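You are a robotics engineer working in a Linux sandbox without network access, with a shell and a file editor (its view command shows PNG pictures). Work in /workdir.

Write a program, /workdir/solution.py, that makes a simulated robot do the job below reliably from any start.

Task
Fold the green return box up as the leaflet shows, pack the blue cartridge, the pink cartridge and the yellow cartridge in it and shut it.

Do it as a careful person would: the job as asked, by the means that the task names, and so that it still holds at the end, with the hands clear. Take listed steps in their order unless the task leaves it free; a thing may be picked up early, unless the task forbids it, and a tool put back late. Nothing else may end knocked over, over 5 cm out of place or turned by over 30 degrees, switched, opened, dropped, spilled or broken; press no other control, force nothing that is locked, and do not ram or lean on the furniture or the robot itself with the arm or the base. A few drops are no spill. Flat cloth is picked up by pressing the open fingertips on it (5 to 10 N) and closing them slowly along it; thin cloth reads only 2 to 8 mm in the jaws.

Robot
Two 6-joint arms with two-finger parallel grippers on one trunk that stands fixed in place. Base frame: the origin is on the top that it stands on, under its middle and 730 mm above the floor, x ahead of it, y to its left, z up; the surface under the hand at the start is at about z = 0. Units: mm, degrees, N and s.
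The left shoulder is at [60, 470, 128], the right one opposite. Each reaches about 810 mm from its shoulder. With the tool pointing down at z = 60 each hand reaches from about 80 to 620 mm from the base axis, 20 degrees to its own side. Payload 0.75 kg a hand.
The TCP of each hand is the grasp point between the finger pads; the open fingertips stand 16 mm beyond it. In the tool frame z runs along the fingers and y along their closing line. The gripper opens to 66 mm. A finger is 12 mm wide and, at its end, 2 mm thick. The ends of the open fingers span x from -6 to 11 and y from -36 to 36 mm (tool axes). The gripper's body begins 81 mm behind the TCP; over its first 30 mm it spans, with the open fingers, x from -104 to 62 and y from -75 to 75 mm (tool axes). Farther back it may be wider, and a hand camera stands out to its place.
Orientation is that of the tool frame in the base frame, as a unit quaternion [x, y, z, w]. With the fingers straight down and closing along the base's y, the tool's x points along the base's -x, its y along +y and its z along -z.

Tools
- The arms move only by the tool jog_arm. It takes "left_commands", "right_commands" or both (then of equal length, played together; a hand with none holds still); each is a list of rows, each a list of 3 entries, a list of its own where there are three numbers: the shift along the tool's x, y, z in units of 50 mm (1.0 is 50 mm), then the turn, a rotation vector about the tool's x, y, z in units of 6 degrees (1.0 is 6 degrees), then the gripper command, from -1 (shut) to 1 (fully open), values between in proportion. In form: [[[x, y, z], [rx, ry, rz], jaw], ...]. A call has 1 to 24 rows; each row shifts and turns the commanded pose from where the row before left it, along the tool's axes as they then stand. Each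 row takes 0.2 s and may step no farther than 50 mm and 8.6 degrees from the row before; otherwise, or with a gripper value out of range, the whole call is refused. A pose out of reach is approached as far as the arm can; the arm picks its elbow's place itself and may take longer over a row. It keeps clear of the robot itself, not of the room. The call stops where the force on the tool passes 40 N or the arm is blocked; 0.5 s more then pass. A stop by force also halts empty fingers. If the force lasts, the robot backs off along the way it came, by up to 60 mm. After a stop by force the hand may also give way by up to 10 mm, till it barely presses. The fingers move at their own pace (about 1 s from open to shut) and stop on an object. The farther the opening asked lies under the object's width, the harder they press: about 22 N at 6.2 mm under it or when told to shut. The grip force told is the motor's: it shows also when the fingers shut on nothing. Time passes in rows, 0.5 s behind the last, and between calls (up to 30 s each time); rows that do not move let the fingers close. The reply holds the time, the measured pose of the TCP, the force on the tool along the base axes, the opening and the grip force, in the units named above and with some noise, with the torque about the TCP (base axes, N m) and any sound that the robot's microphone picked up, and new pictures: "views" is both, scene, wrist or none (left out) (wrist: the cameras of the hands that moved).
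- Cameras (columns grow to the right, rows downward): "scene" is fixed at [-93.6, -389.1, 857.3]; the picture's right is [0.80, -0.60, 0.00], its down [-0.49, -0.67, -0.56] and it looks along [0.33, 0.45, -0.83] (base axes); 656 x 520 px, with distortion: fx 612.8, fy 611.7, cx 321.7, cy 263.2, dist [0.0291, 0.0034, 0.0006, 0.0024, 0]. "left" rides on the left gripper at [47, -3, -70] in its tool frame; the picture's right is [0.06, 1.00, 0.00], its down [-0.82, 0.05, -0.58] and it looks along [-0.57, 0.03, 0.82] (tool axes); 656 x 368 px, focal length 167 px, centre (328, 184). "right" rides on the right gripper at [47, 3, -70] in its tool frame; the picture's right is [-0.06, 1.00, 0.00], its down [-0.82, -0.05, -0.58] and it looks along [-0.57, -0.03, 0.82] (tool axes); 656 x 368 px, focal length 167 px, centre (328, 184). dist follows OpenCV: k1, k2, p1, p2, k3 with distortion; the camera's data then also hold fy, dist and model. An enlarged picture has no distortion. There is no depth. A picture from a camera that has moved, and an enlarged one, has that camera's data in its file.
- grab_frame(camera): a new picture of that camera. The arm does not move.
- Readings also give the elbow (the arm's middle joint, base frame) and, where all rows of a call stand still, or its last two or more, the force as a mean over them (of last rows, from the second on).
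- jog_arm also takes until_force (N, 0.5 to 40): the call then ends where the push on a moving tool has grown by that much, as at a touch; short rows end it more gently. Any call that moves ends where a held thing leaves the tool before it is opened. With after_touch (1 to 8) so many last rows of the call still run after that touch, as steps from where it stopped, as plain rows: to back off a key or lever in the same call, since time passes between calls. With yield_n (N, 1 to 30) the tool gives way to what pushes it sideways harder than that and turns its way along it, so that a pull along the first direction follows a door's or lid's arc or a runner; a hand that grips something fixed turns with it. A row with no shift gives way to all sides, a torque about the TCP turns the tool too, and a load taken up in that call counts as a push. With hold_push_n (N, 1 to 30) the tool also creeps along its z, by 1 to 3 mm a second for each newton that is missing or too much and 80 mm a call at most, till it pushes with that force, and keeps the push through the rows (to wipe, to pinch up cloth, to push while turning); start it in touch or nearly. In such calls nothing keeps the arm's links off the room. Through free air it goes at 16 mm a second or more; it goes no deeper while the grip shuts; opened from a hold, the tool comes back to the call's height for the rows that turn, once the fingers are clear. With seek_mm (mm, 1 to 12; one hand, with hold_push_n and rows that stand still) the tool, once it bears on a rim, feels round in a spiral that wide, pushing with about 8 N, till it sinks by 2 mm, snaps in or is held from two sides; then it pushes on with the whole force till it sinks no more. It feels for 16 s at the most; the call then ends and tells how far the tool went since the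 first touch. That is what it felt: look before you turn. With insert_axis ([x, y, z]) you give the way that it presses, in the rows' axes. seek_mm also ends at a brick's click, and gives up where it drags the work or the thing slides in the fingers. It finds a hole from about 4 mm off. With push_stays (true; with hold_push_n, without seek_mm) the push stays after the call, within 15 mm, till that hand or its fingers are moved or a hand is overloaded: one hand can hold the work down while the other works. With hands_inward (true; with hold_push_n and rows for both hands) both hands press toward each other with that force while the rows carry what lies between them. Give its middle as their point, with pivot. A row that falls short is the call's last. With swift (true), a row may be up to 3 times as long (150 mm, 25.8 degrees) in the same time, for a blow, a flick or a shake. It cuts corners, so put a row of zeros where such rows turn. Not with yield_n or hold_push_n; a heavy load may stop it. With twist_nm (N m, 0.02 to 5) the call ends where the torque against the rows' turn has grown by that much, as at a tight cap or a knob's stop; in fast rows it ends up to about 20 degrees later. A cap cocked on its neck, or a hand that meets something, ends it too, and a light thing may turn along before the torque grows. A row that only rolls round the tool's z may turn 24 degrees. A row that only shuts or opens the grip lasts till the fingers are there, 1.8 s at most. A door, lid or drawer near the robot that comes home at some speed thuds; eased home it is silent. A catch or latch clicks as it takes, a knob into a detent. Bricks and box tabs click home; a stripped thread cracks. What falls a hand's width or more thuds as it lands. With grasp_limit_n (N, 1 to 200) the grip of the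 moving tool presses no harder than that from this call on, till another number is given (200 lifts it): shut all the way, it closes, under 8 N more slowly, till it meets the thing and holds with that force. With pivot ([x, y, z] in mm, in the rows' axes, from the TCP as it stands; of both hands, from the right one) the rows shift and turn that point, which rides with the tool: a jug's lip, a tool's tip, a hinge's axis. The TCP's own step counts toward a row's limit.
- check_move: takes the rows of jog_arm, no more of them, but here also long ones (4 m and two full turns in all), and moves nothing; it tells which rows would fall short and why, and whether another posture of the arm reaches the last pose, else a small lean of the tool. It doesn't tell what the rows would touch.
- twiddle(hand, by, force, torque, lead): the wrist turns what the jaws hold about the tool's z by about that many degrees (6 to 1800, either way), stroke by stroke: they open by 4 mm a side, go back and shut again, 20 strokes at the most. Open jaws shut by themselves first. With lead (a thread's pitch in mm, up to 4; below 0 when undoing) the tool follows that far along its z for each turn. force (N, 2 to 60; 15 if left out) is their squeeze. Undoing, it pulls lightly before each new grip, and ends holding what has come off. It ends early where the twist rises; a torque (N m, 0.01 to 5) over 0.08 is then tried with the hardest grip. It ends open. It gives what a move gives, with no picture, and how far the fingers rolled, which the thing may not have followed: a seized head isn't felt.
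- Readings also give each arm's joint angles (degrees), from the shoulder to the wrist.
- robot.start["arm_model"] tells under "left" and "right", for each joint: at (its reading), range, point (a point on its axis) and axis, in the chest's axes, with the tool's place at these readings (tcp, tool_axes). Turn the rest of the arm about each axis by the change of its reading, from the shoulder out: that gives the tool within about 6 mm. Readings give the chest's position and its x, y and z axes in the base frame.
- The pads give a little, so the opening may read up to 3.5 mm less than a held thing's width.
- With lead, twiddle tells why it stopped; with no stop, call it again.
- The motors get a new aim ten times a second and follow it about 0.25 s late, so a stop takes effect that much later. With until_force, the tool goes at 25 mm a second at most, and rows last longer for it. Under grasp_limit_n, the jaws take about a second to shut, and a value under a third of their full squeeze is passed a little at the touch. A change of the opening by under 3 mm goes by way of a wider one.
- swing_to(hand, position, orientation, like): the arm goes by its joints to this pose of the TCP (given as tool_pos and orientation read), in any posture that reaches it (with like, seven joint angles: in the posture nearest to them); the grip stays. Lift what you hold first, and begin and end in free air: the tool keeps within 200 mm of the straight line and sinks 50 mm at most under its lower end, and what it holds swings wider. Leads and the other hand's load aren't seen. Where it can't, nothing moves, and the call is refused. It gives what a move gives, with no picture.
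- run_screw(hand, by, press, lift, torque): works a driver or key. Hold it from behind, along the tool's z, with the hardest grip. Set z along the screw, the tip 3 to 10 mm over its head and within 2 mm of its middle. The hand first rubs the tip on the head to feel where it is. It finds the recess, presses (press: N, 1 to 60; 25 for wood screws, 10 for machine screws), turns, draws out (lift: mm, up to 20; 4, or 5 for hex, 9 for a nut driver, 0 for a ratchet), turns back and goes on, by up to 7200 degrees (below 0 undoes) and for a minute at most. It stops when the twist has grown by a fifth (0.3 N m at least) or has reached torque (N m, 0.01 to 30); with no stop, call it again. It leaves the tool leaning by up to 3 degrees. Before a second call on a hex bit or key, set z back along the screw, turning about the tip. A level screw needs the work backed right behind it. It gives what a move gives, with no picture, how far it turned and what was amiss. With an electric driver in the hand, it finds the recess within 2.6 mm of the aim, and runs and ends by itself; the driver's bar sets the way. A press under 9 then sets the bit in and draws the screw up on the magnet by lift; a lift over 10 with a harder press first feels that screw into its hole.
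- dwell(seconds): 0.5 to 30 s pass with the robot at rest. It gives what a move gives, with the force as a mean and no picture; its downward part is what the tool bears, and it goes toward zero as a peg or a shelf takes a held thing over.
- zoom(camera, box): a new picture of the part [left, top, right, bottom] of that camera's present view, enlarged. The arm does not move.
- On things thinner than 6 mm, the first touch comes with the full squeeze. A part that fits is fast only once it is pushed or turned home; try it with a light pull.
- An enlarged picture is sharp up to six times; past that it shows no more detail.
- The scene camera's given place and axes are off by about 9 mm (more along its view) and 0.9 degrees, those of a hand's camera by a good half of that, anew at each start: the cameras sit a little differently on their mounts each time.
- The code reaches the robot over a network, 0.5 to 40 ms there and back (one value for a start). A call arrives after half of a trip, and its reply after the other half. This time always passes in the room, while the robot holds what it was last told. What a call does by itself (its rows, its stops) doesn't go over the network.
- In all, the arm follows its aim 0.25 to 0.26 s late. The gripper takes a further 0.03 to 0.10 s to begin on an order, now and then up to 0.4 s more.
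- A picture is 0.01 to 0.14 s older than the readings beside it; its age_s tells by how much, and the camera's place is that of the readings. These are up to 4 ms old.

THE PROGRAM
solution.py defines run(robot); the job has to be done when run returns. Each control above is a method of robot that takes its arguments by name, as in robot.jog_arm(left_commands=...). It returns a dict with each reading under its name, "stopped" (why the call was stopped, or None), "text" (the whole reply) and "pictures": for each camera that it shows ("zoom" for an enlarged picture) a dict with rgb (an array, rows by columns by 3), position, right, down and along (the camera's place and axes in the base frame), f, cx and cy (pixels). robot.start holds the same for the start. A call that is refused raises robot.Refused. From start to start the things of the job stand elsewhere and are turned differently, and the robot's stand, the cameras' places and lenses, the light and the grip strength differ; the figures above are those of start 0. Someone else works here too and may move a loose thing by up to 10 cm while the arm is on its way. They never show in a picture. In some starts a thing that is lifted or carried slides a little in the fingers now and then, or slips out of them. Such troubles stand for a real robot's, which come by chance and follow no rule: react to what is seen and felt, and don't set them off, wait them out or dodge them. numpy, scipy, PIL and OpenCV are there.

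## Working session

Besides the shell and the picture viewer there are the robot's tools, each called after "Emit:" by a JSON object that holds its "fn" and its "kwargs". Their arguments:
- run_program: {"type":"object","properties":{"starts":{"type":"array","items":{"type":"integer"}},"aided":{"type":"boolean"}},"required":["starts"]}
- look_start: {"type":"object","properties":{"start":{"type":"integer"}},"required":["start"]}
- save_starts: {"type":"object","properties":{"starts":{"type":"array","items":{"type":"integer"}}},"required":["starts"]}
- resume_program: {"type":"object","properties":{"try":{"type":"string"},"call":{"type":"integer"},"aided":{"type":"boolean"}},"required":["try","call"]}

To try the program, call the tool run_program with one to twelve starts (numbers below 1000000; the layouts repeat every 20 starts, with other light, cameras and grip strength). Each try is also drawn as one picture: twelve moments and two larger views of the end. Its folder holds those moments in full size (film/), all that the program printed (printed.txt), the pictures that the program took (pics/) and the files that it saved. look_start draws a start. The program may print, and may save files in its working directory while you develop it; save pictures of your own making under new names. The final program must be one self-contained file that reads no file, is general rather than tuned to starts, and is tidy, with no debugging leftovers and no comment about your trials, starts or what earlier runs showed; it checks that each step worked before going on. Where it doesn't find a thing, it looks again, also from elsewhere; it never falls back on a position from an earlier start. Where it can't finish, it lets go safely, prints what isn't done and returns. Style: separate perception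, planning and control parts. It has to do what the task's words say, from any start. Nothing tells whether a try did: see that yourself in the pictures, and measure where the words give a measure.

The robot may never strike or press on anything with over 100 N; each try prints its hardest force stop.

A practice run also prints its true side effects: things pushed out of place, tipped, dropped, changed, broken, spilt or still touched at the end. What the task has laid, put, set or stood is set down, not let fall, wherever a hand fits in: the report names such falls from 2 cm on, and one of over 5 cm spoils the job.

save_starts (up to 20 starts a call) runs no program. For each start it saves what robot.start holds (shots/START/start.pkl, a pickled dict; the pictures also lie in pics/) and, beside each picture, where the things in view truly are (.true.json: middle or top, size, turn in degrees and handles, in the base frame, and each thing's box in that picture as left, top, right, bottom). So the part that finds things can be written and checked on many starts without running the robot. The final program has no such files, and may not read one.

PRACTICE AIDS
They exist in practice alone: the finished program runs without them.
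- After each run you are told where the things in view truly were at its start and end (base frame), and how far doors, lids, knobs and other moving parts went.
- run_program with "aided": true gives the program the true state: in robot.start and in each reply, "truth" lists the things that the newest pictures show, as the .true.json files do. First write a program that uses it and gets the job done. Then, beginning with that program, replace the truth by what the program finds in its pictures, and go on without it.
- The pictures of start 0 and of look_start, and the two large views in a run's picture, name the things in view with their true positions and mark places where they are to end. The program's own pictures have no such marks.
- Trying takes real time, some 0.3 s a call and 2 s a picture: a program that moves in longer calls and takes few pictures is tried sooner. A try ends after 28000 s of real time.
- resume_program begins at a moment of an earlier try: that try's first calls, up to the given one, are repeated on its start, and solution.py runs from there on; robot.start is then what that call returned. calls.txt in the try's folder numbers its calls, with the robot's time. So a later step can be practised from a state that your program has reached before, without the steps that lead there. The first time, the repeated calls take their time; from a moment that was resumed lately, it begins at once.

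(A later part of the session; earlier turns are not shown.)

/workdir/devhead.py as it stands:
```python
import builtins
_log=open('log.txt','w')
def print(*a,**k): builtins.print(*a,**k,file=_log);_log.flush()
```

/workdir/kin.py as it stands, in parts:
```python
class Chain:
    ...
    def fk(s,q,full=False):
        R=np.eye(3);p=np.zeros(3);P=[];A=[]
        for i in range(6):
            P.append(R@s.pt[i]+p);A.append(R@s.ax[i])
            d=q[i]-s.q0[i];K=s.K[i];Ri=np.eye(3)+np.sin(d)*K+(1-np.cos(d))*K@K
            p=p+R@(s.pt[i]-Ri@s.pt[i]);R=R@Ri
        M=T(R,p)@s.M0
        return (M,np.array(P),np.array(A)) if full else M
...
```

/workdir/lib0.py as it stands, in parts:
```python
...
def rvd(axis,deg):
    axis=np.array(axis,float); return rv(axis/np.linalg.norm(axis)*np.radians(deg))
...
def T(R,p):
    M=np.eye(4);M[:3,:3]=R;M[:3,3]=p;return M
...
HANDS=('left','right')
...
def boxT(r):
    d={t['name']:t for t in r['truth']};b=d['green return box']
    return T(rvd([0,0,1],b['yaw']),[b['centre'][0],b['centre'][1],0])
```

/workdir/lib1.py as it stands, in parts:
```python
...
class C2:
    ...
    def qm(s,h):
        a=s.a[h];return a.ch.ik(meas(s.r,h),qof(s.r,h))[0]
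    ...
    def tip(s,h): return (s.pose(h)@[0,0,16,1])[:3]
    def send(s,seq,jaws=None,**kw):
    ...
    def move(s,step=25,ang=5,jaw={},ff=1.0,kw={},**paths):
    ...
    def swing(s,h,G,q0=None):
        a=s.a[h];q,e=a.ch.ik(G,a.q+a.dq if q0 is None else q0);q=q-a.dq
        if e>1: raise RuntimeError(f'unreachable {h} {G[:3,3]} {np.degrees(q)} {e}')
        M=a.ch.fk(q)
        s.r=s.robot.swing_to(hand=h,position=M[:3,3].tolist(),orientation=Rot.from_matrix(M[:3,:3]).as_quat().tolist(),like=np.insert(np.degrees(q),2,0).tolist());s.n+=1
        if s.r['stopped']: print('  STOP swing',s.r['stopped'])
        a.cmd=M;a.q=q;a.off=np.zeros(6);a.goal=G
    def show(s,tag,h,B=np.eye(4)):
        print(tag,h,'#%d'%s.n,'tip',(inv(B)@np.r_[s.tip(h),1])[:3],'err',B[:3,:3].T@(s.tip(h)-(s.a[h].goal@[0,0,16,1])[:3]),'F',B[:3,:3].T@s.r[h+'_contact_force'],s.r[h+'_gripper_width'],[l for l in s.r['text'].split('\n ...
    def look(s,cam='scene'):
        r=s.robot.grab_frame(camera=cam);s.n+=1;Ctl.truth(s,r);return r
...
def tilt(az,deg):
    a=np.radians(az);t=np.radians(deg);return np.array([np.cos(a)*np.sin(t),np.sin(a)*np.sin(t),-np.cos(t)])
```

Emit:
{"fn": "run_program", "kwargs": {"starts": [1]}}

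```text
start 1: the program ran to its end; ended at 17 s after 17 calls; force stops 0; side effects: none; picture: runs/008_start1/film.png
truly, at the start (base frame, mm): green return box middle [263.0, 135.0, 2.0], turned 17.0 degrees; blue cartridge middle [178.0, -237.0, 8.0], turned 156.0 degrees; green return box inside top [263.0, 136.0, 3.0], turned 17.0 degrees; pink cartridge middle [350.0, -104.0, 8.0], turned 66.0 degrees; yellow cartridge middle [184.0, -110.0, 8.0], turned -118.0 degrees; green return box right front ear middle [395.0, 84.0, 2.0], turned to -0.0 degrees (shut 90.0, open 0.0); green return box right side middle [369.0, 168.0, 2.0], turned to -0.0 degrees (shut 90.0, open 0.0); green return box front wall middle [290.0, 48.0, 2.0], turned to -0.0 degrees (shut 90.0, open 0.0); green return box wall top middle [300.0, 17.0, 2.0], turned to -0.0 degrees (shut 90.0, open 0.0); green return box inner wall middle [309.0, -13.0, 2.0], turned to -0.0 degrees (shut 90.0, open 0.0); green return box right back ear middle [343.0, 251.0, 2.0], turned to 0.0 degrees (shut 90.0, open 0.0); green return box back wall middle [236.0, 221.0, 2.0], turned to -0.0 degrees (shut 90.0, open 0.0); green return box left front ear middle [184.0, 18.0, 2.0], turned to -0.0 degrees (shut 90.0, open 0.0); green return box left side middle [158.0, 102.0, 2.0], turned to -0.0 degrees (shut 90.0, open 0.0); leaflet middle [605.0, 168.0, 133.0], turned -93.0 degrees; green return box left back ear middle [132.0, 185.0, 2.0], turned to 0.0 degrees (shut 90.0, open 0.0)
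truly, at the end (base frame, mm): green return box middle [263.0, 135.0, 2.0], turned 17.0 degrees; blue cartridge middle [178.0, -237.0, 8.0], turned 156.0 degrees; green return box inside top [263.0, 136.0, 3.0], turned 17.0 degrees; pink cartridge middle [350.0, -104.0, 8.0], turned 66.0 degrees; yellow cartridge middle [184.0, -110.0, 8.0], turned -118.0 degrees; green return box inner wall middle [309.0, -13.0, 2.0], turned to -0.0 degrees (shut 90.0, open 0.0); green return box wall top middle [300.0, 17.0, 2.0], turned to -0.0 degrees (shut 90.0, open 0.0); green return box left front ear middle [184.0, 18.0, 2.0], turned to -0.0 degrees (shut 90.0, open 0.0); green return box front wall middle [290.0, 48.0, 2.0], turned to -0.0 degrees (shut 90.0, open 0.0); green return box right lid wing middle [303.0, 335.0, 2.0], turned to 0.0 degrees (shut 90.0, open 0.0); green return box left side middle [158.0, 102.0, 2.0], turned to -0.0 degrees (shut 90.0, open 0.0); green return box right front ear middle [395.0, 84.0, 2.0], turned to -0.0 degrees (shut 90.0, open 0.0); green return box lid flap middle [187.0, 380.0, 2.0], turned to -0.0 degrees (shut 90.0, open 0.0); guide post middle [269.0, 591.0, 43.0], turned 90.0 degrees; green return box right back ear middle [343.0, 251.0, 2.0], turned to 0.0 degrees (shut 90.0, open 0.0); green return box lid middle [211.0, 303.0, 2.0], turned to -0.0 degrees (shut 90.0, open 0.0)
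truly, parts that move: green return box right front ear turns from 90 (shut) to 0 (open) degrees: -0 at the start, -0 to -0 on the way, -0 at the end; green return box right side turns from 90 (shut) to 0 (open) degrees: -0 at the start, -0 to -0 on the way, -0 at the end; green return box front wall turns from 90 (shut) to 0 (open) degrees: -0 at the start, -0 to -0 on the way, -0 at the end; green return box wall top turns from 90 (shut) to 0 (open) degrees: -0 at the start, -0 to -0 on the way, -0 at the end; green return box inner wall turns from 90 (shut) to 0 (open) degrees: -0 at the start, -0 to -0 on the way, -0 at the end; green return box right back ear turns from 90 (shut) to 0 (open) degrees: 0 at the start, 0 to 0 on the way, 0 at the end; green return box back wall turns from 90 (shut) to 0 (open) degrees: -0 at the start, -0 to -0 on the way, -0 at the end; green return box left front ear turns from 90 (shut) to 0 (open) degrees: -0 at the start, -0 to -0 on the way, -0 at the end
```

```bash
cd /workdir; cat $(./last)/log.txt; cat > t4.py <<'E'
from lib0 import *
import sys
out=pickle.load(open(sys.argv[1]+'/f.pkl','rb'));ims=[]
for k,(M,c) in enumerate(out):
    S=3 if k%2==0 else 7
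    zz,ww=np.meshgrid(np.arange(600)/S+(-160 if k%2==0 else -50),(np.arange(600)-300)/S)
    P=np.stack([0*zz,ww,zz] if k<4 else [ww,0*zz,zz],-1)@M[:3,:3].T+M[:3,3]-c['position']
    x=P@c['right']/(P@c['along'])*c['f']+c['cx'];y=P@c['down']/(P@c['along'])*c['f']+c['cy']
    o=cv2.remap(c['rgb'][...,::-1],x.astype('f4'),y.astype('f4'),cv2.INTER_CUBIC);o=((o/255)**.55*255).astype('u1')
    st=20 if k%2==0 else 10
    for z in range(-160,40,st):
        u=int((z-zz[0,0])*S);cv2.line(o,(u,0),(u,20),(0,0,255));cv2.putText(o,str(z),(u,30),0,.4,(0,0,255))
    for w in range(-100,100,st):
        u=int(w*S+300);cv2.line(o,(580,u),(600,u),(0,0,255));cv2.putText(o,str(w),(560,u),0,.4,(0,0,255))
    ims.append(o)
cv2.imwrite('v/a.png',np.vstack([np.hstack([ims[0],ims[1],ims[3]]),np.hstack([ims[4],ims[5],ims[2]])]))
E
python3 t4.py $(./last)
```

```text
[-0.9  0.3 -0.1]
```

View /workdir/v/a.png

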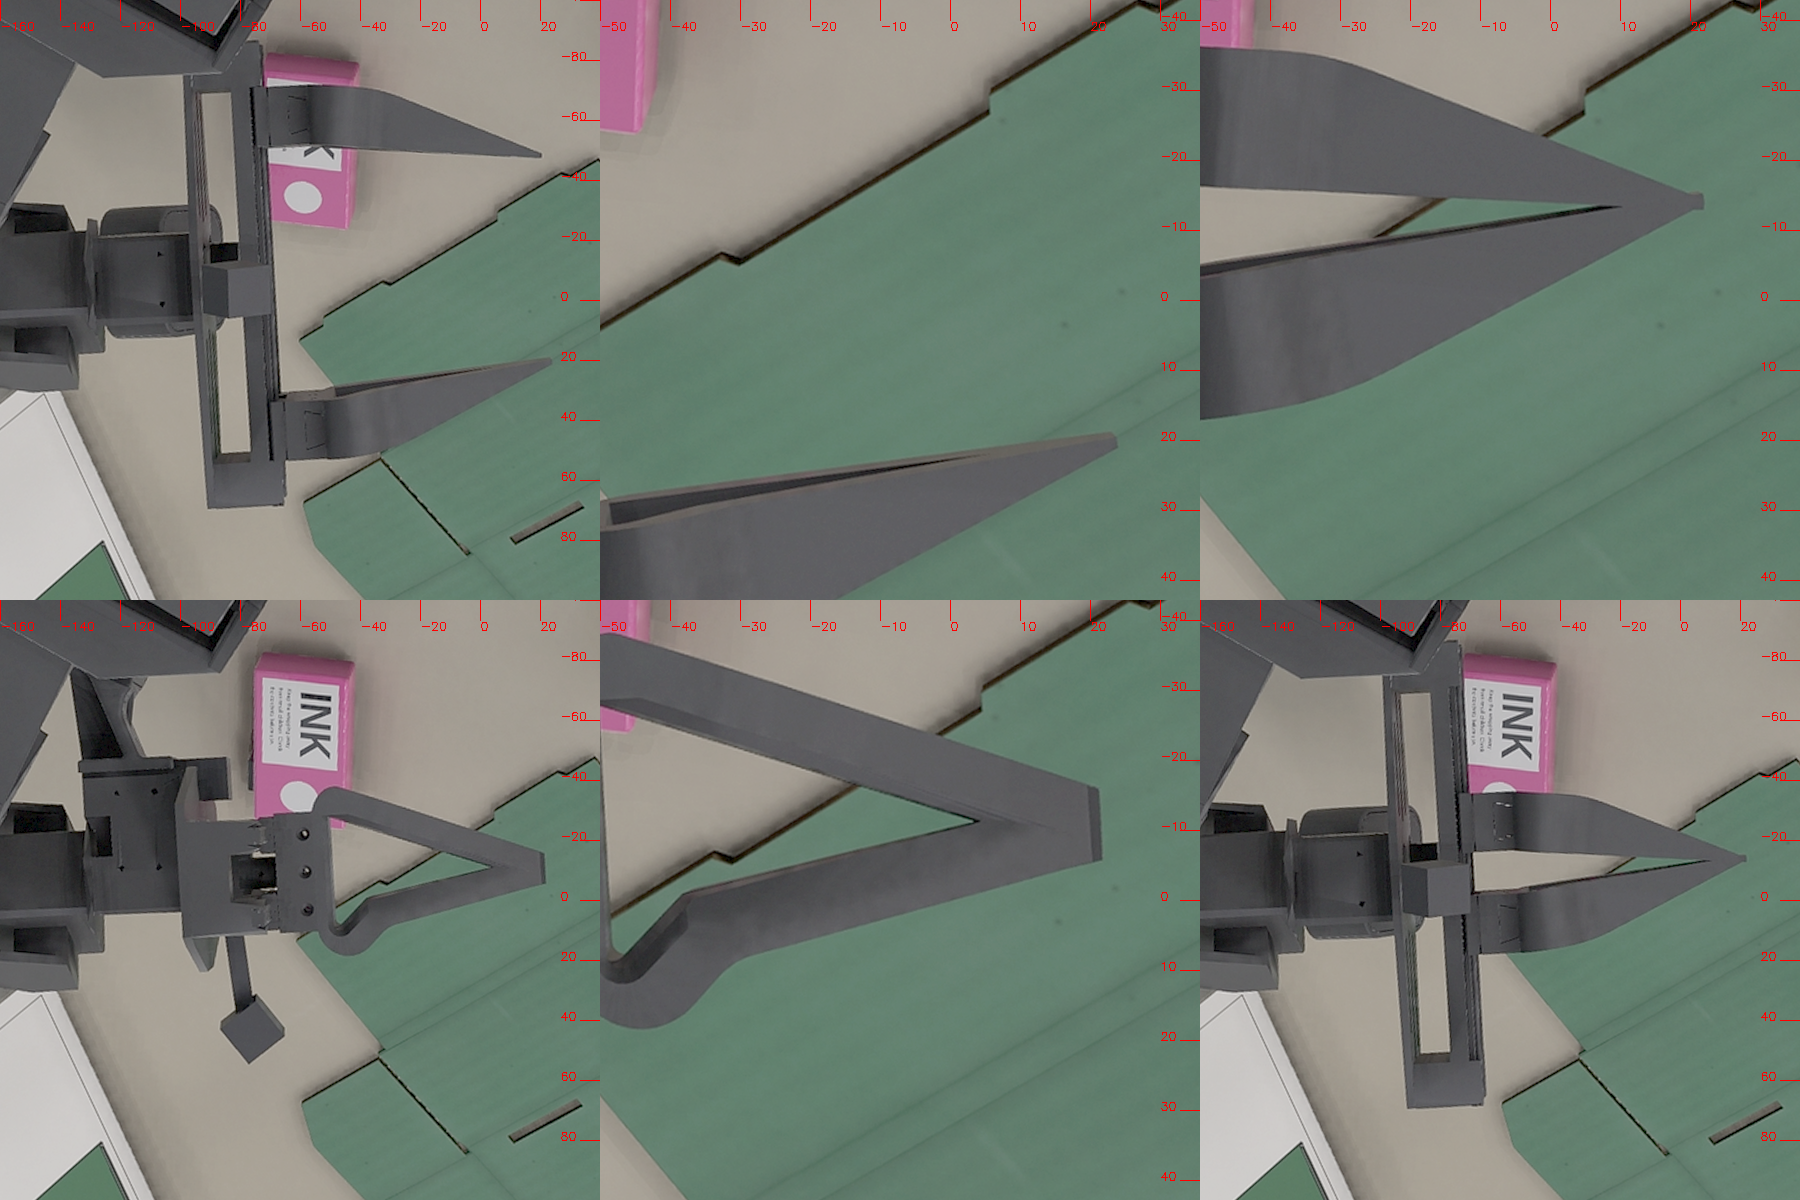

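```bash
cd /workdir
cat devhead.py lib0.py kin.py lib1.py > solution.py; cat >> solution.py <<'E'
def run(robot):
    c=C2(robot);B=T(rvd([0,0,1],-7.15),[295,174,0])
    c.a['left'].dq=np.radians([0.28,-0.05,0.11,-1.13,-0.18,1.5]);c.a['right'].dq=np.radians([-0.19,0.12,-0.44,-0.08,1.04,-2.5])
    bt=lambda p,z,y,off=(0,0,16):B@tip(p,z,y,off)
    L=lambda x,z,t=45:bt([x,0,z],tilt(0,t),[1,0,0])
    c.move(left=L(-150,110),right=bt([20,-30,80],tilt(80,40),[-1,0,0]),jaw=dict(left=-1,right=-1))
    c.move(left=L(-155,20),right=bt([20,-30,20],tilt(80,40),[-1,0,0]))
    for z in(6,2,-1):
        c.move(left=L(-155,z),right=bt([20,-30,z-1],tilt(80,40),[-1,0,0]),step=2)
        c.show('down','left',B);c.show('down','right',B)
    for x in(-148,-143,-139,-135,-131):
        c.move(left=L(x,-2),step=3);c.show('slide','left',B)
    c.look();c.look('left')
    for x,z in((-131,5),(-130,12),(-128,18),(-120,28),(-105,38),(-85,45),(-65,42),(-50,32)):
        c.move(left=L(x,z),step=3);c.show('lift','left',B);c.look()
    c.move(left=L(-150,100),step=10);c.look();robot.dwell(seconds=5);c.look();robot.dwell(seconds=30);c.look()
E
```

```text
(no output)
```

Emit:
{"fn": "run_program", "kwargs": {"starts": [13], "aided": true}}

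```text
start 13: the program ran to its end; ended at 67 s after 34 calls; force stops 0; side effects: ink box is still touched; picture: runs/009_start13/film.png
truly, at the start (base frame, mm): green return box middle [295.0, 174.0, 2.0], turned -7.0 degrees; blue cartridge middle [189.0, -112.0, 8.0], turned 153.0 degrees; green return box inside top [295.0, 176.0, 3.0], turned -7.0 degrees; pink cartridge middle [448.0, -62.0, 8.0], turned 85.0 degrees; yellow cartridge middle [424.0, -152.0, 8.0], turned 16.0 degrees; green return box right side middle [404.0, 160.0, 2.0], turned to -0.0 degrees (shut 90.0, open 0.0); green return box right front ear middle [393.0, 73.0, 2.0], turned to -0.0 degrees (shut 90.0, open 0.0); green return box right back ear middle [415.0, 247.0, 2.0], turned to 0.0 degrees (shut 90.0, open 0.0); green return box front wall middle [283.0, 84.0, 2.0], turned to -0.0 degrees (shut 90.0, open 0.0); green return box back wall middle [306.0, 264.0, 2.0], turned to -0.0 degrees (shut 90.0, open 0.0); green return box wall top middle [279.0, 52.0, 2.0], turned to -0.0 degrees (shut 90.0, open 0.0); green return box inner wall middle [275.0, 20.0, 2.0], turned to -0.0 degrees (shut 90.0, open 0.0); green return box right lid wing middle [414.0, 340.0, 2.0], turned to 0.0 degrees (shut 90.0, open 0.0); green return box lid middle [316.0, 349.0, 2.0], turned to -0.0 degrees (shut 90.0, open 0.0); leaflet middle [598.0, 319.0, 133.0], turned -88.0 degrees; green return box left side middle [185.0, 187.0, 2.0], turned to -0.0 degrees (shut 90.0, open 0.0)
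truly, at the end (base frame, mm): green return box middle [303.0, 178.0, 2.0], turned -10.0 degrees; blue cartridge middle [189.0, -112.0, 8.0], turned 153.0 degrees; green return box inside top [303.0, 180.0, 3.0], turned -10.0 degrees; pink cartridge middle [448.0, -62.0, 8.0], turned 85.0 degrees; yellow cartridge middle [424.0, -152.0, 8.0], turned 16.0 degrees; green return box front wall middle [288.0, 88.0, 2.0], turned to 0.0 degrees (shut 90.0, open 0.0); green return box wall top middle [283.0, 57.0, 2.0], turned to -0.0 degrees (shut 90.0, open 0.0); green return box right side middle [412.0, 159.0, 2.0], turned to 0.1 degrees (shut 90.0, open 0.0); green return box right front ear middle [397.0, 73.0, 2.0], turned to 0.0 degrees (shut 90.0, open 0.0); green return box inner wall middle [277.0, 25.0, 2.0], turned to -0.0 degrees (shut 90.0, open 0.0); green return box left side middle [194.0, 196.0, 2.0], turned to 0.0 degrees (shut 90.0, open 0.0); green return box back wall middle [318.0, 267.0, 2.0], turned to 0.0 degrees (shut 90.0, open 0.0); green return box left front ear middle [180.0, 110.0, 2.0], turned to 0.0 degrees (shut 90.0, open 0.0); green return box right back ear middle [427.0, 246.0, 2.0], turned to 0.1 degrees (shut 90.0, open 0.0); green return box left back ear middle [209.0, 283.0, 2.0], turned to 0.0 degrees (shut 90.0, open 0.0); green return box lid middle [333.0, 352.0, 2.0], turned to -0.0 degrees (shut 90.0, open 0.0)
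truly, parts that move: green return box right side turns from 90 (shut) to 0 (open) degrees: -0 at the start, -0 to 0.1 on the way, 0.1 at the end; green return box right front ear turns from 90 (shut) to 0 (open) degrees: -0 at the start, -0 to -0 on the way, 0 at the end; green return box right back ear turns from 90 (shut) to 0 (open) degrees: 0 at the start, 0 to 0.1 on the way, 0.1 at the end; green return box front wall turns from 90 (shut) to 0 (open) degrees: -0 at the start, -0 to -0 on the way, 0 at the end; green return box back wall turns from 90 (shut) to 0 (open) degrees: -0 at the start, -0 to -0 on the way, 0 at the end; green return box wall top turns from 90 (shut) to 0 (open) degrees: -0 at the start, -0 to -0 on the way, -0 at the end; green return box inner wall turns from 90 (shut) to 0 (open) degrees: -0 at the start, -0 to -0 on the way, -0 at the end; green return box right lid wing turns from 90 (shut) to 0 (open) degrees: 0 at the start, 0 to 0 on the way, 0 at the end
```

```bash
cd /workdir; cat $(./last)/log.txt | sed 's/ [A-Z]*=-\?0\b//g'
```

```text
down left #3 tip [-153.3   -0.2    4.1] err [ 1.7 -0.2 -1.9] F [-0.2 -1.6  2.4] 0.0 
down right #3 tip [ 19.9 -28.4   9.5] err [-0.1  1.6  4.5] F [-0.6 -1.6  8.4] 0.1 
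down left #4 tip [-153.4   -0.4    1.9] err [ 1.6 -0.4 -0.1] F [-3.1  0.5  7.1] 0.0 
down right #4 tip [ 20.5 -27.    9.3] err [0.5 3.  8.3] F [ -3.1 -12.6  12.1] 0.1 
down left #5 tip [-153.4   -0.3    1.8] err [ 1.6 -0.3  2.8] F [-6.4  3.1 16.4] 0.0 
down right #5 tip [ 20.5 -26.1   9.5] err [ 0.5  3.9 11.5] F [-0.9 -3.  11.5] 0.1 
slide left #6 tip [-153.3   -0.3    1.7] err [-5.3 -0.3  3.7] F [-16.9   8.5  21. ] 0.0 
slide left #7 tip [-151.4   -2.1    1.8] err [-8.4 -2.1  3.8] F [-17.4   6.7  18.9] 0.0 
slide left #8 tip [-147.    -5.5    2. ] err [-8.  -5.5  4. ] F [-15.1   1.3  15.9] 0.0 
slide left #9 tip [-143.4   -6.4    2. ] err [-8.4 -6.4  4. ] F [-15.    2.1  14.2] 0.0 
slide left #10 tip [-140.9   -6.8    1.8] err [-9.9 -6.8  3.8] F [-15.4   3.8  14.8] 0.0 
    box[296.0, 178.0, 2.0] yaw-7.0 tilt0
    box[296.0, 178.0, 2.0] yaw-7.0 tilt0
lift left #13 tip [-133.9    1.     4.2] err [-2.9  1.  -0.8] F [-6.1 -0.6 -5. ] 0.0 
    box[303.0, 178.0, 2.0] yaw-10.0 tilt0 LS=2
lift left #15 tip [-133.     0.8   10.1] err [-3.   0.8 -1.9] F [-5.6  3.1 -5.6] 0.0 
    box[303.0, 178.0, 2.0] yaw-10.0 tilt0 LS=8
lift left #17 tip [-126.1    0.7   19.2] err [1.9 0.7 1.2] F [-1.   0.8 -4.5] 0.0 
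    box[303.0, 178.0, 2.0] yaw-10.0 tilt0
lift left #19 tip [-117.5    0.4   29.9] err [2.5 0.4 1.9] F [-0.1  0.9 -4.4] 0.0 
    box[303.0, 178.0, 2.0] yaw-10.0 tilt0
lift left #21 tip [-101.8   -3.3   39.9] err [ 3.2 -3.3  1.9] F [-1.6  0.8 -3.9] 0.0 
    box[303.0, 178.0, 2.0] yaw-10.0 tilt0
lift left #23 tip [-83.1  -3.3  48.1] err [ 1.9 -3.3  3.1] F [-1.7  1.  -4.3] 0.0 
    box[303.0, 178.0, 2.0] yaw-10.0 tilt0
lift left #25 tip [-63.   -1.6  43. ] err [ 2.  -1.6  1. ] F [-1.7  3.4  0.7] 0.0 
    box[303.0, 178.0, 2.0] yaw-10.0 tilt0
lift left #27 tip [-47.6  -2.   31.9] err [ 2.4 -2.  -0.1] F [-2.3  3.5  1.8] 0.0 
    box[303.0, 178.0, 2.0] yaw-10.0 tilt0
    box[303.0, 178.0, 2.0] yaw-10.0 tilt0
    box[303.0, 178.0, 2.0] yaw-10.0 tilt0
    box[303.0, 178.0, 2.0] yaw-10.0 tilt0
```

```bash
cd /workdir; cat devhead.py lib0.py kin.py lib1.py > solution.py; cat >> solution.py <<'E'
def run(robot):
    c=C2(robot);B=T(rvd([0,0,1],-7.15),[295,174,0])
    c.a['left'].dq=np.radians([0.28,-0.05,0.11,-1.13,-0.18,1.5]);c.a['right'].dq=np.radians([-0.19,0.12,-0.44,-0.08,1.04,-2.5])
    bt=lambda p,z,y,off=(0,0,16):B@tip(p,z,y,off)
    L=lambda x,z,t=30:bt([x,0,z],tilt(0,t),[1,0,0])
    Rr=lambda z:bt([20,-10,z],tilt(80,35),[0,1,0])
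    c.move(left=L(-150,110),right=Rr(80),jaw=dict(left=-1,right=-1))
    c.move(left=L(-150,20),right=Rr(20))
    c.move(left=L(-150,10),right=Rr(0),step=3);c.move(right=Rr(-18),step=3);c.show('hold','right',B)
    B=boxT(c.look())@T(rvd([0,0,1],-0.15),[0,0,0])
    c.move(left=L(-148,0),step=2);c.show('down','left',B)
    for x in(-143,-139,-135):
        c.move(left=L(x,0),step=3);c.show('slide','left',B)
    c.look();c.look('left')
    for th in(5,10,20,30,45,60):
        r=51;c.move(left=L(-81.5-r*np.cos(np.radians(th)),1.5+r*np.sin(np.radians(th))),step=3);c.show(f'lift{th}','left',B);c.look()
    c.move(left=L(-150,45),step=10);c.look();robot.dwell(seconds=10);c.look()
    for th in (90,120,150):
        c.move(left=L(-150,8),step=10)
        c.move(left=[L(-120,8)]+[L(-81.5-45*np.cos(np.radians(t)),1.5+45*np.sin(np.radians(t))) for t in range(15,th+1,15)],step=6);c.show(f'fold{th}','left',B);c.look()
        c.move(left=[L(-81.5-45*np.cos(np.radians(t)),1.5+45*np.sin(np.radians(t))) for t in range(th,80,-15)]+[L(-150,45)],step=10);c.look();robot.dwell(seconds=10);c.look()
E
```

```text
(no output)
```

Emit:
{"fn": "run_program", "kwargs": {"starts": [13], "aided": true}}

```text
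start 13: the program ran to its end; ended at 94 s after 49 calls; force stops 0; side effects: ink box is still touched; picture: runs/010_start13/film.png
truly, at the start (base frame, mm): green return box middle [295.0, 174.0, 2.0], turned -7.0 degrees; blue cartridge middle [189.0, -112.0, 8.0], turned 153.0 degrees; green return box inside top [295.0, 176.0, 3.0], turned -7.0 degrees; pink cartridge middle [448.0, -62.0, 8.0], turned 85.0 degrees; yellow cartridge middle [424.0, -152.0, 8.0], turned 16.0 degrees; green return box right side middle [404.0, 160.0, 2.0], turned to -0.0 degrees (shut 90.0, open 0.0); green return box right front ear middle [393.0, 73.0, 2.0], turned to -0.0 degrees (shut 90.0, open 0.0); green return box right back ear middle [415.0, 247.0, 2.0], turned to 0.0 degrees (shut 90.0, open 0.0); green return box front wall middle [283.0, 84.0, 2.0], turned to -0.0 degrees (shut 90.0, open 0.0); green return box back wall middle [306.0, 264.0, 2.0], turned to -0.0 degrees (shut 90.0, open 0.0); green return box wall top middle [279.0, 52.0, 2.0], turned to -0.0 degrees (shut 90.0, open 0.0); green return box inner wall middle [275.0, 20.0, 2.0], turned to -0.0 degrees (shut 90.0, open 0.0); green return box right lid wing middle [414.0, 340.0, 2.0], turned to 0.0 degrees (shut 90.0, open 0.0); green return box lid middle [316.0, 349.0, 2.0], turned to -0.0 degrees (shut 90.0, open 0.0); leaflet middle [598.0, 319.0, 133.0], turned -88.0 degrees; green return box left side middle [185.0, 187.0, 2.0], turned to -0.0 degrees (shut 90.0, open 0.0)
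truly, at the end (base frame, mm): green return box middle [300.0, 182.0, 2.0], turned -7.0 degrees; blue cartridge middle [189.0, -112.0, 8.0], turned 153.0 degrees; green return box inside top [300.0, 184.0, 3.0], turned -7.0 degrees; pink cartridge middle [448.0, -62.0, 8.0], turned 85.0 degrees; yellow cartridge middle [424.0, -152.0, 8.0], turned 16.0 degrees; green return box left side middle [190.0, 196.0, 2.0], turned to 0.1 degrees (shut 90.0, open 0.0); green return box front wall middle [288.0, 92.0, 2.0], turned to 0.1 degrees (shut 90.0, open 0.0); green return box right side middle [410.0, 168.0, 2.0], turned to 0.0 degrees (shut 90.0, open 0.0); green return box wall top middle [284.0, 60.0, 2.0], turned to -0.0 degrees (shut 90.0, open 0.0); green return box back wall middle [311.0, 272.0, 2.0], turned to 0.0 degrees (shut 90.0, open 0.0); green return box left back ear middle [201.0, 283.0, 2.0], turned to 0.2 degrees (shut 90.0, open 0.0); green return box left front ear middle [179.0, 109.0, 2.0], turned to 0.1 degrees (shut 90.0, open 0.0); green return box right front ear middle [398.0, 81.0, 2.0], turned to 0.0 degrees (shut 90.0, open 0.0); green return box inner wall middle [280.0, 29.0, 2.0], turned to -0.0 degrees (shut 90.0, open 0.0); green return box right back ear middle [421.0, 255.0, 2.0], turned to 0.0 degrees (shut 90.0, open 0.0); green return box left lid wing middle [225.0, 372.0, 2.0], turned to 0.1 degrees (shut 90.0, open 0.0)
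truly, parts that move: green return box right side turns from 90 (shut) to 0 (open) degrees: -0 at the start, -0 to -0 on the way, 0 at the end; green return box right front ear turns from 90 (shut) to 0 (open) degrees: -0 at the start, -0 to -0 on the way, 0 at the end; green return box right back ear turns from 90 (shut) to 0 (open) degrees: 0 at the start, 0 to 0 on the way, 0 at the end; green return box front wall turns from 90 (shut) to 0 (open) degrees: -0 at the start, -0 to 0.1 on the way, 0.1 at the end; green return box back wall turns from 90 (shut) to 0 (open) degrees: -0 at the start, -0 to -0 on the way, 0 at the end; green return box wall top turns from 90 (shut) to 0 (open) degrees: -0 at the start, -0 to -0 on the way, -0 at the end; green return box inner wall turns from 90 (shut) to 0 (open) degrees: -0 at the start, -0 to -0 on the way, -0 at the end; green return box right lid wing turns from 90 (shut) to 0 (open) degrees: 0 at the start, 0 to 0 on the way, 0 at the end
```

```bash
cd /workdir; cat $(./last)/log.txt | sed 's/ [A-Z]*=-\?0\b//g'
```

```text
hold right #4 tip [22.  -2.6  5.2] err [ 2.   7.4 23.2] F [-2.5 -7.8 17.1] 0.1 
    box[298.0, 181.0, 2.0] yaw-7.0 tilt0
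down left #6 tip [-145.9   -0.7    1.8] err [ 2.1 -0.7  1.8] F [-7.6  0.1 14.3] 0.0 
slide left #7 tip [-145.8   -0.7    1.7] err [-2.8 -0.7  1.7] F [-12.6   5.6  17.7] 0.0 
slide left #8 tip [-145.5   -0.9    1.7] err [-6.5 -0.9  1.7] F [-15.9  10.5  18.9] 0.0 
slide left #9 tip [-143.1   -2.1    1.5] err [-8.1 -2.1  1.5] F [-16.9  11.6  18.6] 0.0 
    box[298.0, 182.0, 2.0] yaw-7.0 tilt0
    box[298.0, 182.0, 2.0] yaw-7.0 tilt0
lift5 left #12 tip [-130.     1.4    7.5] err [2.3 1.4 1.6] F [-1.1  0.7 -3.7] 0.0 
    box[300.0, 182.0, 2.0] yaw-7.0 tilt0
lift10 left #14 tip [-129.4    0.4   12.9] err [2.3 0.4 2.6] F [-0.5 -1.3 -3.7] 0.0 
    box[300.0, 182.0, 2.0] yaw-7.0 tilt0
lift20 left #16 tip [-128.1    1.    20.5] err [1.3 1.  1.5] F [-1.   0.4 -5. ] 0.0 
    box[300.0, 182.0, 2.0] yaw-7.0 tilt0
lift30 left #18 tip [-124.8    0.1   28.9] err [0.8 0.1 1.9] F [-1.5 -0.1 -4.8] 0.0 
    box[300.0, 182.0, 2.0] yaw-7.0 tilt0
lift45 left #20 tip [-116.1    1.5   39.1] err [1.4 1.5 1.5] F [-1.3  0.3 -4.5] 0.0 
    box[300.0, 182.0, 2.0] yaw-7.0 tilt0
lift60 left #22 tip [-106.6    0.3   46.9] err [0.4 0.3 1.3] F [-1.   0.4 -4.8] 0.0 
    box[300.0, 182.0, 2.0] yaw-7.0 tilt0
    box[300.0, 182.0, 2.0] yaw-7.0 tilt0
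    box[300.0, 182.0, 2.0] yaw-7.0 tilt0
fold90 left #28 tip [-81.8  -1.4  47.7] err [-0.3 -1.4  1.2] F [-2.7  3.8 -0.1] 0.0 
    box[300.0, 182.0, 2.0] yaw-7.0 tilt0
    box[300.0, 182.0, 2.0] yaw-7.0 tilt0
    box[300.0, 182.0, 2.0] yaw-7.0 tilt0
fold120 left #34 tip [-59.1  -0.5  41.9] err [-0.1 -0.5  1.5] F [-3.3  4.7  1.6] 0.0 
    box[300.0, 182.0, 2.0] yaw-7.0 tilt0
    box[300.0, 182.0, 2.0] yaw-7.0 tilt0
    box[300.0, 182.0, 2.0] yaw-7.0 tilt0
fold150 left #41 tip [-41.   -1.6  25. ] err [ 1.5 -1.6  1. ] F [-2.4  4.2  0.7] 0.0 
    box[300.0, 182.0, 2.0] yaw-7.0 tilt0
    box[300.0, 182.0, 2.0] yaw-7.0 tilt0
    box[300.0, 182.0, 2.0] yaw-7.0 tilt0
```

```bash
cd /workdir; cat devhead.py lib0.py kin.py lib1.py > solution.py; cat >> solution.py <<'E'
def run(robot):
    c=C2(robot);out=[]
    for GL,GR in((tip([200,200,100],tilt(0,30),[1,0,0]),tip([330,-60,100],tilt(60,30),[0,1,0])),):
        c.swing('left',GL);c.swing('right',GR)
        q0={h:c.a[h].q.copy() for h in HANDS};x=0
        for d,k in [(0.15,1)]*12+[(-0.15,1)]*18+[(0.15,1)]*12+[(0,1),(0,5),(-3,1),(0,1),(0,5),(3,1),(0,1),(-4,10),(0,1),(4,10),(0,1),(1,1),(1,1),(-1,1),(-1,1)]:
            c.send({h:[c.a[h].ch.fk(q0[h]+np.radians(x+d*(i+1)/k)) for i in range(k)] for h in HANDS});x+=d
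            out.append([x]+[np.degrees(c.qm(h)-q0[h]) for h in HANDS]+[c.r['clock']])
    pickle.dump(out,open('f.pkl','wb'))
E
```

```text
(no output)
```

Emit:
{"fn": "run_program", "kwargs": {"starts": [13]}}

```text
start 13: the program crashed; ended at 37 s after 47 calls; force stops 0; side effects: none; picture: runs/011_start13/film.png
truly, at the start (base frame, mm): green return box middle [295.0, 174.0, 2.0], turned -7.0 degrees; blue cartridge middle [189.0, -112.0, 8.0], turned 153.0 degrees; green return box inside top [295.0, 176.0, 3.0], turned -7.0 degrees; pink cartridge middle [448.0, -62.0, 8.0], turned 85.0 degrees; yellow cartridge middle [424.0, -152.0, 8.0], turned 16.0 degrees; green return box right side middle [404.0, 160.0, 2.0], turned to -0.0 degrees (shut 90.0, open 0.0); green return box right front ear middle [393.0, 73.0, 2.0], turned to -0.0 degrees (shut 90.0, open 0.0); green return box right back ear middle [415.0, 247.0, 2.0], turned to 0.0 degrees (shut 90.0, open 0.0); green return box front wall middle [283.0, 84.0, 2.0], turned to -0.0 degrees (shut 90.0, open 0.0); green return box back wall middle [306.0, 264.0, 2.0], turned to -0.0 degrees (shut 90.0, open 0.0); green return box wall top middle [279.0, 52.0, 2.0], turned to -0.0 degrees (shut 90.0, open 0.0); green return box inner wall middle [275.0, 20.0, 2.0], turned to -0.0 degrees (shut 90.0, open 0.0); green return box right lid wing middle [414.0, 340.0, 2.0], turned to 0.0 degrees (shut 90.0, open 0.0); green return box lid middle [316.0, 349.0, 2.0], turned to -0.0 degrees (shut 90.0, open 0.0); leaflet middle [598.0, 319.0, 133.0], turned -88.0 degrees; green return box left side middle [185.0, 187.0, 2.0], turned to -0.0 degrees (shut 90.0, open 0.0)
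truly, at the end (base frame, mm): green return box middle [295.0, 174.0, 2.0], turned -7.0 degrees; blue cartridge middle [189.0, -112.0, 8.0], turned 153.0 degrees; green return box inside top [295.0, 176.0, 3.0], turned -7.0 degrees; pink cartridge middle [448.0, -62.0, 8.0], turned 85.0 degrees; yellow cartridge middle [424.0, -152.0, 8.0], turned 16.0 degrees; green return box left side middle [185.0, 187.0, 2.0], turned to -0.0 degrees (shut 90.0, open 0.0); green return box left back ear middle [196.0, 274.0, 2.0], turned to 0.0 degrees (shut 90.0, open 0.0); green return box inner wall middle [275.0, 20.0, 2.0], turned to -0.0 degrees (shut 90.0, open 0.0); green return box left front ear middle [174.0, 100.0, 2.0], turned to -0.0 degrees (shut 90.0, open 0.0); green return box wall top middle [279.0, 52.0, 2.0], turned to -0.0 degrees (shut 90.0, open 0.0); green return box back wall middle [306.0, 264.0, 2.0], turned to -0.0 degrees (shut 90.0, open 0.0); green return box front wall middle [283.0, 84.0, 2.0], turned to -0.0 degrees (shut 90.0, open 0.0); green return box right front ear middle [393.0, 73.0, 2.0], turned to -0.0 degrees (shut 90.0, open 0.0); green return box left lid wing middle [219.0, 364.0, 2.0], turned to 0.0 degrees (shut 90.0, open 0.0); green return box lid middle [316.0, 349.0, 2.0], turned to -0.0 degrees (shut 90.0, open 0.0); green return box right side middle [404.0, 160.0, 2.0], turned to -0.0 degrees (shut 90.0, open 0.0)
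truly, parts that move: green return box right side turns from 90 (shut) to 0 (open) degrees: -0 at the start, -0 to -0 on the way, -0 at the end; green return box right front ear turns from 90 (shut) to 0 (open) degrees: -0 at the start, -0 to -0 on the way, -0 at the end; green return box right back ear turns from 90 (shut) to 0 (open) degrees: 0 at the start, 0 to 0 on the way, 0 at the end; green return box front wall turns from 90 (shut) to 0 (open) degrees: -0 at the start, -0 to -0 on the way, -0 at the end; green return box back wall turns from 90 (shut) to 0 (open) degrees: -0 at the start, -0 to -0 on the way, -0 at the end; green return box wall top turns from 90 (shut) to 0 (open) degrees: -0 at the start, -0 to -0 on the way, -0 at the end; green return box inner wall turns from 90 (shut) to 0 (open) degrees: -0 at the start, -0 to -0 on the way, -0 at the end; green return box right lid wing turns from 90 (shut) to 0 (open) degrees: 0 at the start, 0 to 0 on the way, 0 at the end
Traceback (most recent call last):
  File "solution.py", line 175, in run
    c.send({h:[c.a[h].ch.fk(q0[h]+np.radians(x+d*(i+1)/k)) for i in range(k)] for h in HANDS});x+=d
    ~~~~~~^^^^^^^^^^^^^^^^^^^^^^^^^^^^^^^^^^^^^^^^^^^^^^^^^^^^^^^^^^^^^^^^^^^^^^^^^^^^^^^^^^^^
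  File "solution.py", line 117, in send
    s.r=s.robot.jog_arm(**args,**k2);s.n+=1
        ~~~~~~~~~~~~~~~^^^^^^^^^^^^^
Refused: row 1 steps farther than a row can; nothing moved
```

```bash
cd /workdir; python3 -c "import matplotlib" ; python3 - <<E
import pickle,numpy as np
np.set_printoptions(precision=2,suppress=True,linewidth=200)
o=pickle.load(open('$(./last)/f.pkl','rb'))
for i,(x,l,r,t) in enumerate(o):
    if i%2==0 or i>41: print('%5.2f'%x,l-x,r-x)
E
```

```text
Traceback (most recent call last):
  File "<string>", line 1, in <module>
    import matplotlib
ModuleNotFoundError: No module named 'matplotlib'
Traceback (most recent call last):
  File "<stdin>", line 3, in <module>
FileNotFoundError: [Errno 2] No such file or directory: '/workdir/runs/011_start13/f.pkl'
```

```bash
cd /workdir; sed -i 's/(-3,1)/(-3,2)/; s/,(3,1),/,(3,2),/' solution.py
```

```text
(no output)
```

Emit:
{"fn": "run_program", "kwargs": {"starts": [13], "aided": true}}

```text
start 13: the program ran to its end; ended at 51 s after 59 calls; force stops 0; side effects: none; picture: runs/012_start13/film.png
truly, at the start (base frame, mm): green return box middle [295.0, 174.0, 2.0], turned -7.0 degrees; blue cartridge middle [189.0, -112.0, 8.0], turned 153.0 degrees; green return box inside top [295.0, 176.0, 3.0], turned -7.0 degrees; pink cartridge middle [448.0, -62.0, 8.0], turned 85.0 degrees; yellow cartridge middle [424.0, -152.0, 8.0], turned 16.0 degrees; green return box right side middle [404.0, 160.0, 2.0], turned to -0.0 degrees (shut 90.0, open 0.0); green return box right front ear middle [393.0, 73.0, 2.0], turned to -0.0 degrees (shut 90.0, open 0.0); green return box right back ear middle [415.0, 247.0, 2.0], turned to 0.0 degrees (shut 90.0, open 0.0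); green return box front wall middle [283.0, 84.0, 2.0], turned to -0.0 degrees (shut 90.0, open 0.0); green return box back wall middle [306.0, 264.0, 2.0], turned to -0.0 degrees (shut 90.0, open 0.0); green return box wall top middle [279.0, 52.0, 2.0], turned to -0.0 degrees (shut 90.0, open 0.0); green return box inner wall middle [275.0, 20.0, 2.0], turned to -0.0 degrees (shut 90.0, open 0.0); green return box right lid wing middle [414.0, 340.0, 2.0], turned to 0.0 degrees (shut 90.0, open 0.0); green return box lid middle [316.0, 349.0, 2.0], turned to -0.0 degrees (shut 90.0, open 0.0); leaflet middle [598.0, 319.0, 133.0], turned -88.0 degrees; green return box left side middle [185.0, 187.0, 2.0], turned to -0.0 degrees (shut 90.0, open 0.0)
truly, at the end (base frame, mm): green return box middle [295.0, 174.0, 2.0], turned -7.0 degrees; blue cartridge middle [189.0, -112.0, 8.0], turned 153.0 degrees; green return box inside top [295.0, 176.0, 3.0], turned -7.0 degrees; pink cartridge middle [448.0, -62.0, 8.0], turned 85.0 degrees; yellow cartridge middle [424.0, -152.0, 8.0], turned 16.0 degrees; green return box left side middle [185.0, 187.0, 2.0], turned to -0.0 degrees (shut 90.0, open 0.0); green return box left back ear middle [196.0, 274.0, 2.0], turned to 0.0 degrees (shut 90.0, open 0.0); green return box inner wall middle [275.0, 20.0, 2.0], turned to -0.0 degrees (shut 90.0, open 0.0); green return box left front ear middle [174.0, 100.0, 2.0], turned to -0.0 degrees (shut 90.0, open 0.0); green return box wall top middle [279.0, 52.0, 2.0], turned to -0.0 degrees (shut 90.0, open 0.0); green return box back wall middle [306.0, 264.0, 2.0], turned to -0.0 degrees (shut 90.0, open 0.0); green return box front wall middle [283.0, 84.0, 2.0],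 turned to -0.0 degrees (shut 90.0, open 0.0); green return box left lid wing middle [219.0, 364.0, 2.0], turned to 0.0 degrees (shut 90.0, open 0.0); green return box right front ear middle [393.0, 73.0, 2.0], turned to -0.0 degrees (shut 90.0, open 0.0); green return box lid middle [316.0, 349.0, 2.0], turned to -0.0 degrees (shut 90.0, open 0.0); green return box right side middle [404.0, 160.0, 2.0], turned to -0.0 degrees (shut 90.0, open 0.0)
truly, parts that move: green return box right side turns from 90 (shut) to 0 (open) degrees: -0 at the start, -0 to -0 on the way, -0 at the end; green return box right front ear turns from 90 (shut) to 0 (open) degrees: -0 at the start, -0 to -0 on the way, -0 at the end; green return box right back ear turns from 90 (shut) to 0 (open) degrees: 0 at the start, 0 to 0 on the way, 0 at the end; green return box front wall turns from 90 (shut) to 0 (open) degrees: -0 at the start, -0 to -0 on the way, -0 at the end; green return box back wall turns from 90 (shut) to 0 (open) degrees: -0 at the start, -0 to -0 on the way, -0 at the end; green return box wall top turns from 90 (shut) to 0 (open) degrees: -0 at the start, -0 to -0 on the way, -0 at the end; green return box inner wall turns from 90 (shut) to 0 (open) degrees: -0 at the start, -0 to -0 on the way, -0 at the end; green return box right lid wing turns from 90 (shut) to 0 (open) degrees: 0 at the start, 0 to 0 on the way, 0 at the end
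```

```bash
cd /workdir; python3 - <<E
import pickle,numpy as np
np.set_printoptions(precision=2,suppress=True,linewidth=200)
o=pickle.load(open('$(./last)/f.pkl','rb'))
for i,(x,l,r,t) in enumerate(o):
    if i%3==2 or i>41: print('%5.2f'%x,l-x,r-x)
E
```

```text
 0.45 [-0.39  0.55  0.2   0.05 -0.28 -0.26] [-0.36  0.22  0.14 -0.06  0.21 -0.12]
 0.90 [-0.23  0.36  0.19 -0.15 -0.26 -0.08] [-0.27  0.24  0.21  0.03 -0.19 -0.05]
 1.35 [-0.17  0.29  0.21 -0.04 -0.35 -0.2 ] [-0.15  0.52  0.09 -0.23 -0.28  0.04]
 1.80 [-0.35  0.12  0.1   0.08 -0.34 -0.2 ] [-0.4   0.57 -0.09  0.31  0.22 -0.6 ]
 1.35 [ 0.14  0.57  0.55  0.18 -0.03 -0.09] [ 0.1   1.05  0.36  0.13  0.29 -0.05]
 0.90 [0.28 0.96 0.82 0.35 0.01 0.08] [0.3  1.49 0.7  0.09 0.37 0.11]
 0.45 [ 0.22  1.05  0.6   0.46  0.36 -0.13] [ 0.25  1.7   0.98  0.18  0.11 -0.31]
-0.00 [ 0.27  1.27  0.51  0.68  0.21 -0.01] [ 0.4   1.85  0.76 -0.11  0.18  0.22]
-0.45 [0.43 1.12 0.76 0.38 0.2  0.38] [ 0.48  1.58  1.09 -0.07 -0.11  0.09]
-0.90 [ 0.15  0.99  0.5   0.7   0.09 -0.29] [ 0.48  1.76  0.95 -0.34  0.28  0.7 ]
-0.45 [-0.27  0.49  0.22 -0.04 -0.22 -0.15] [-0.05  1.29  0.46  0.09  0.18 -0.29]
-0.00 [-0.64  0.1   0.06  0.12 -0.3  -0.5 ] [-0.32  0.8   0.26 -0.14 -0.23 -0.13]
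 0.45 [-0.64  0.1   0.12  0.26 -0.45 -0.71] [-0.4   0.34  0.39  0.01 -0.16 -0.24]
 0.90 [-0.39  0.45 -0.06  0.11  0.14 -0.27] [-0.41  0.52  0.17  0.5   0.22 -0.38]
 0.90 [-0.39  0.44  0.    0.09  0.1  -0.24] [-0.4   0.52  0.21  0.54  0.18 -0.52]
 0.90 [-0.37  0.43  0.04  0.09  0.09 -0.21] [-0.36  0.57  0.17  0.39  0.25 -0.37]
-2.10 [ 0.08  0.51  1.26  0.36  0.2  -0.18] [-0.02  1.89  1.01  0.13  0.02 -0.07]
-2.10 [ 0.12  0.44  1.31  0.16  0.06 -0.17] [-0.    1.81  0.95  0.01  0.1  -0.09]
-2.10 [ 0.02  0.41  1.23  0.27  0.02 -0.33] [-0.03  1.81  0.91  0.01 -0.01 -0.12]
 0.90 [-0.24 -0.19  0.04 -0.03  0.04 -0.33] [-0.18  0.63 -0.32 -0.21 -0.2  -0.16]
 0.90 [-0.16 -0.02  0.13  0.04  0.08 -0.23] [-0.18  0.67 -0.34 -0.18 -0.04 -0.17]
-3.10 [ 0.18  1.15  1.07  0.36 -0.1   0.23] [ 0.47  1.69  1.09 -0.25  0.32  0.59]
-3.10 [ 0.17  1.16  0.99  0.39 -0.06  0.17] [ 0.48  1.67  1.08 -0.42  0.25  0.71]
 0.90 [-0.25  0.16 -0.02  0.03  0.05 -0.13] [-0.31  0.21  0.07 -0.13  0.02 -0.2 ]
 0.90 [-0.26  0.16  0.06  0.11  0.03 -0.16] [-0.26  0.22  0.08 -0.28  0.07 -0.06]
 1.90 [-0.27  0.23 -0.35  0.15  0.29 -0.77] [-0.51  0.42 -0.18 -0.15  0.12 -0.58]
 2.90 [-0.2  -0.24  0.3   0.12  0.11 -0.  ] [-0.36  0.5   0.06 -0.16 -0.16 -0.2 ]
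 1.90 [ 0.25  0.59  1.    0.42  0.21 -0.09] [ 0.47  1.5   1.07 -0.29  0.03  0.42]
 0.90 [0.29 0.77 0.91 0.36 0.38 0.14] [ 0.34  1.39  1.19 -0.18  0.47  0.69]
```

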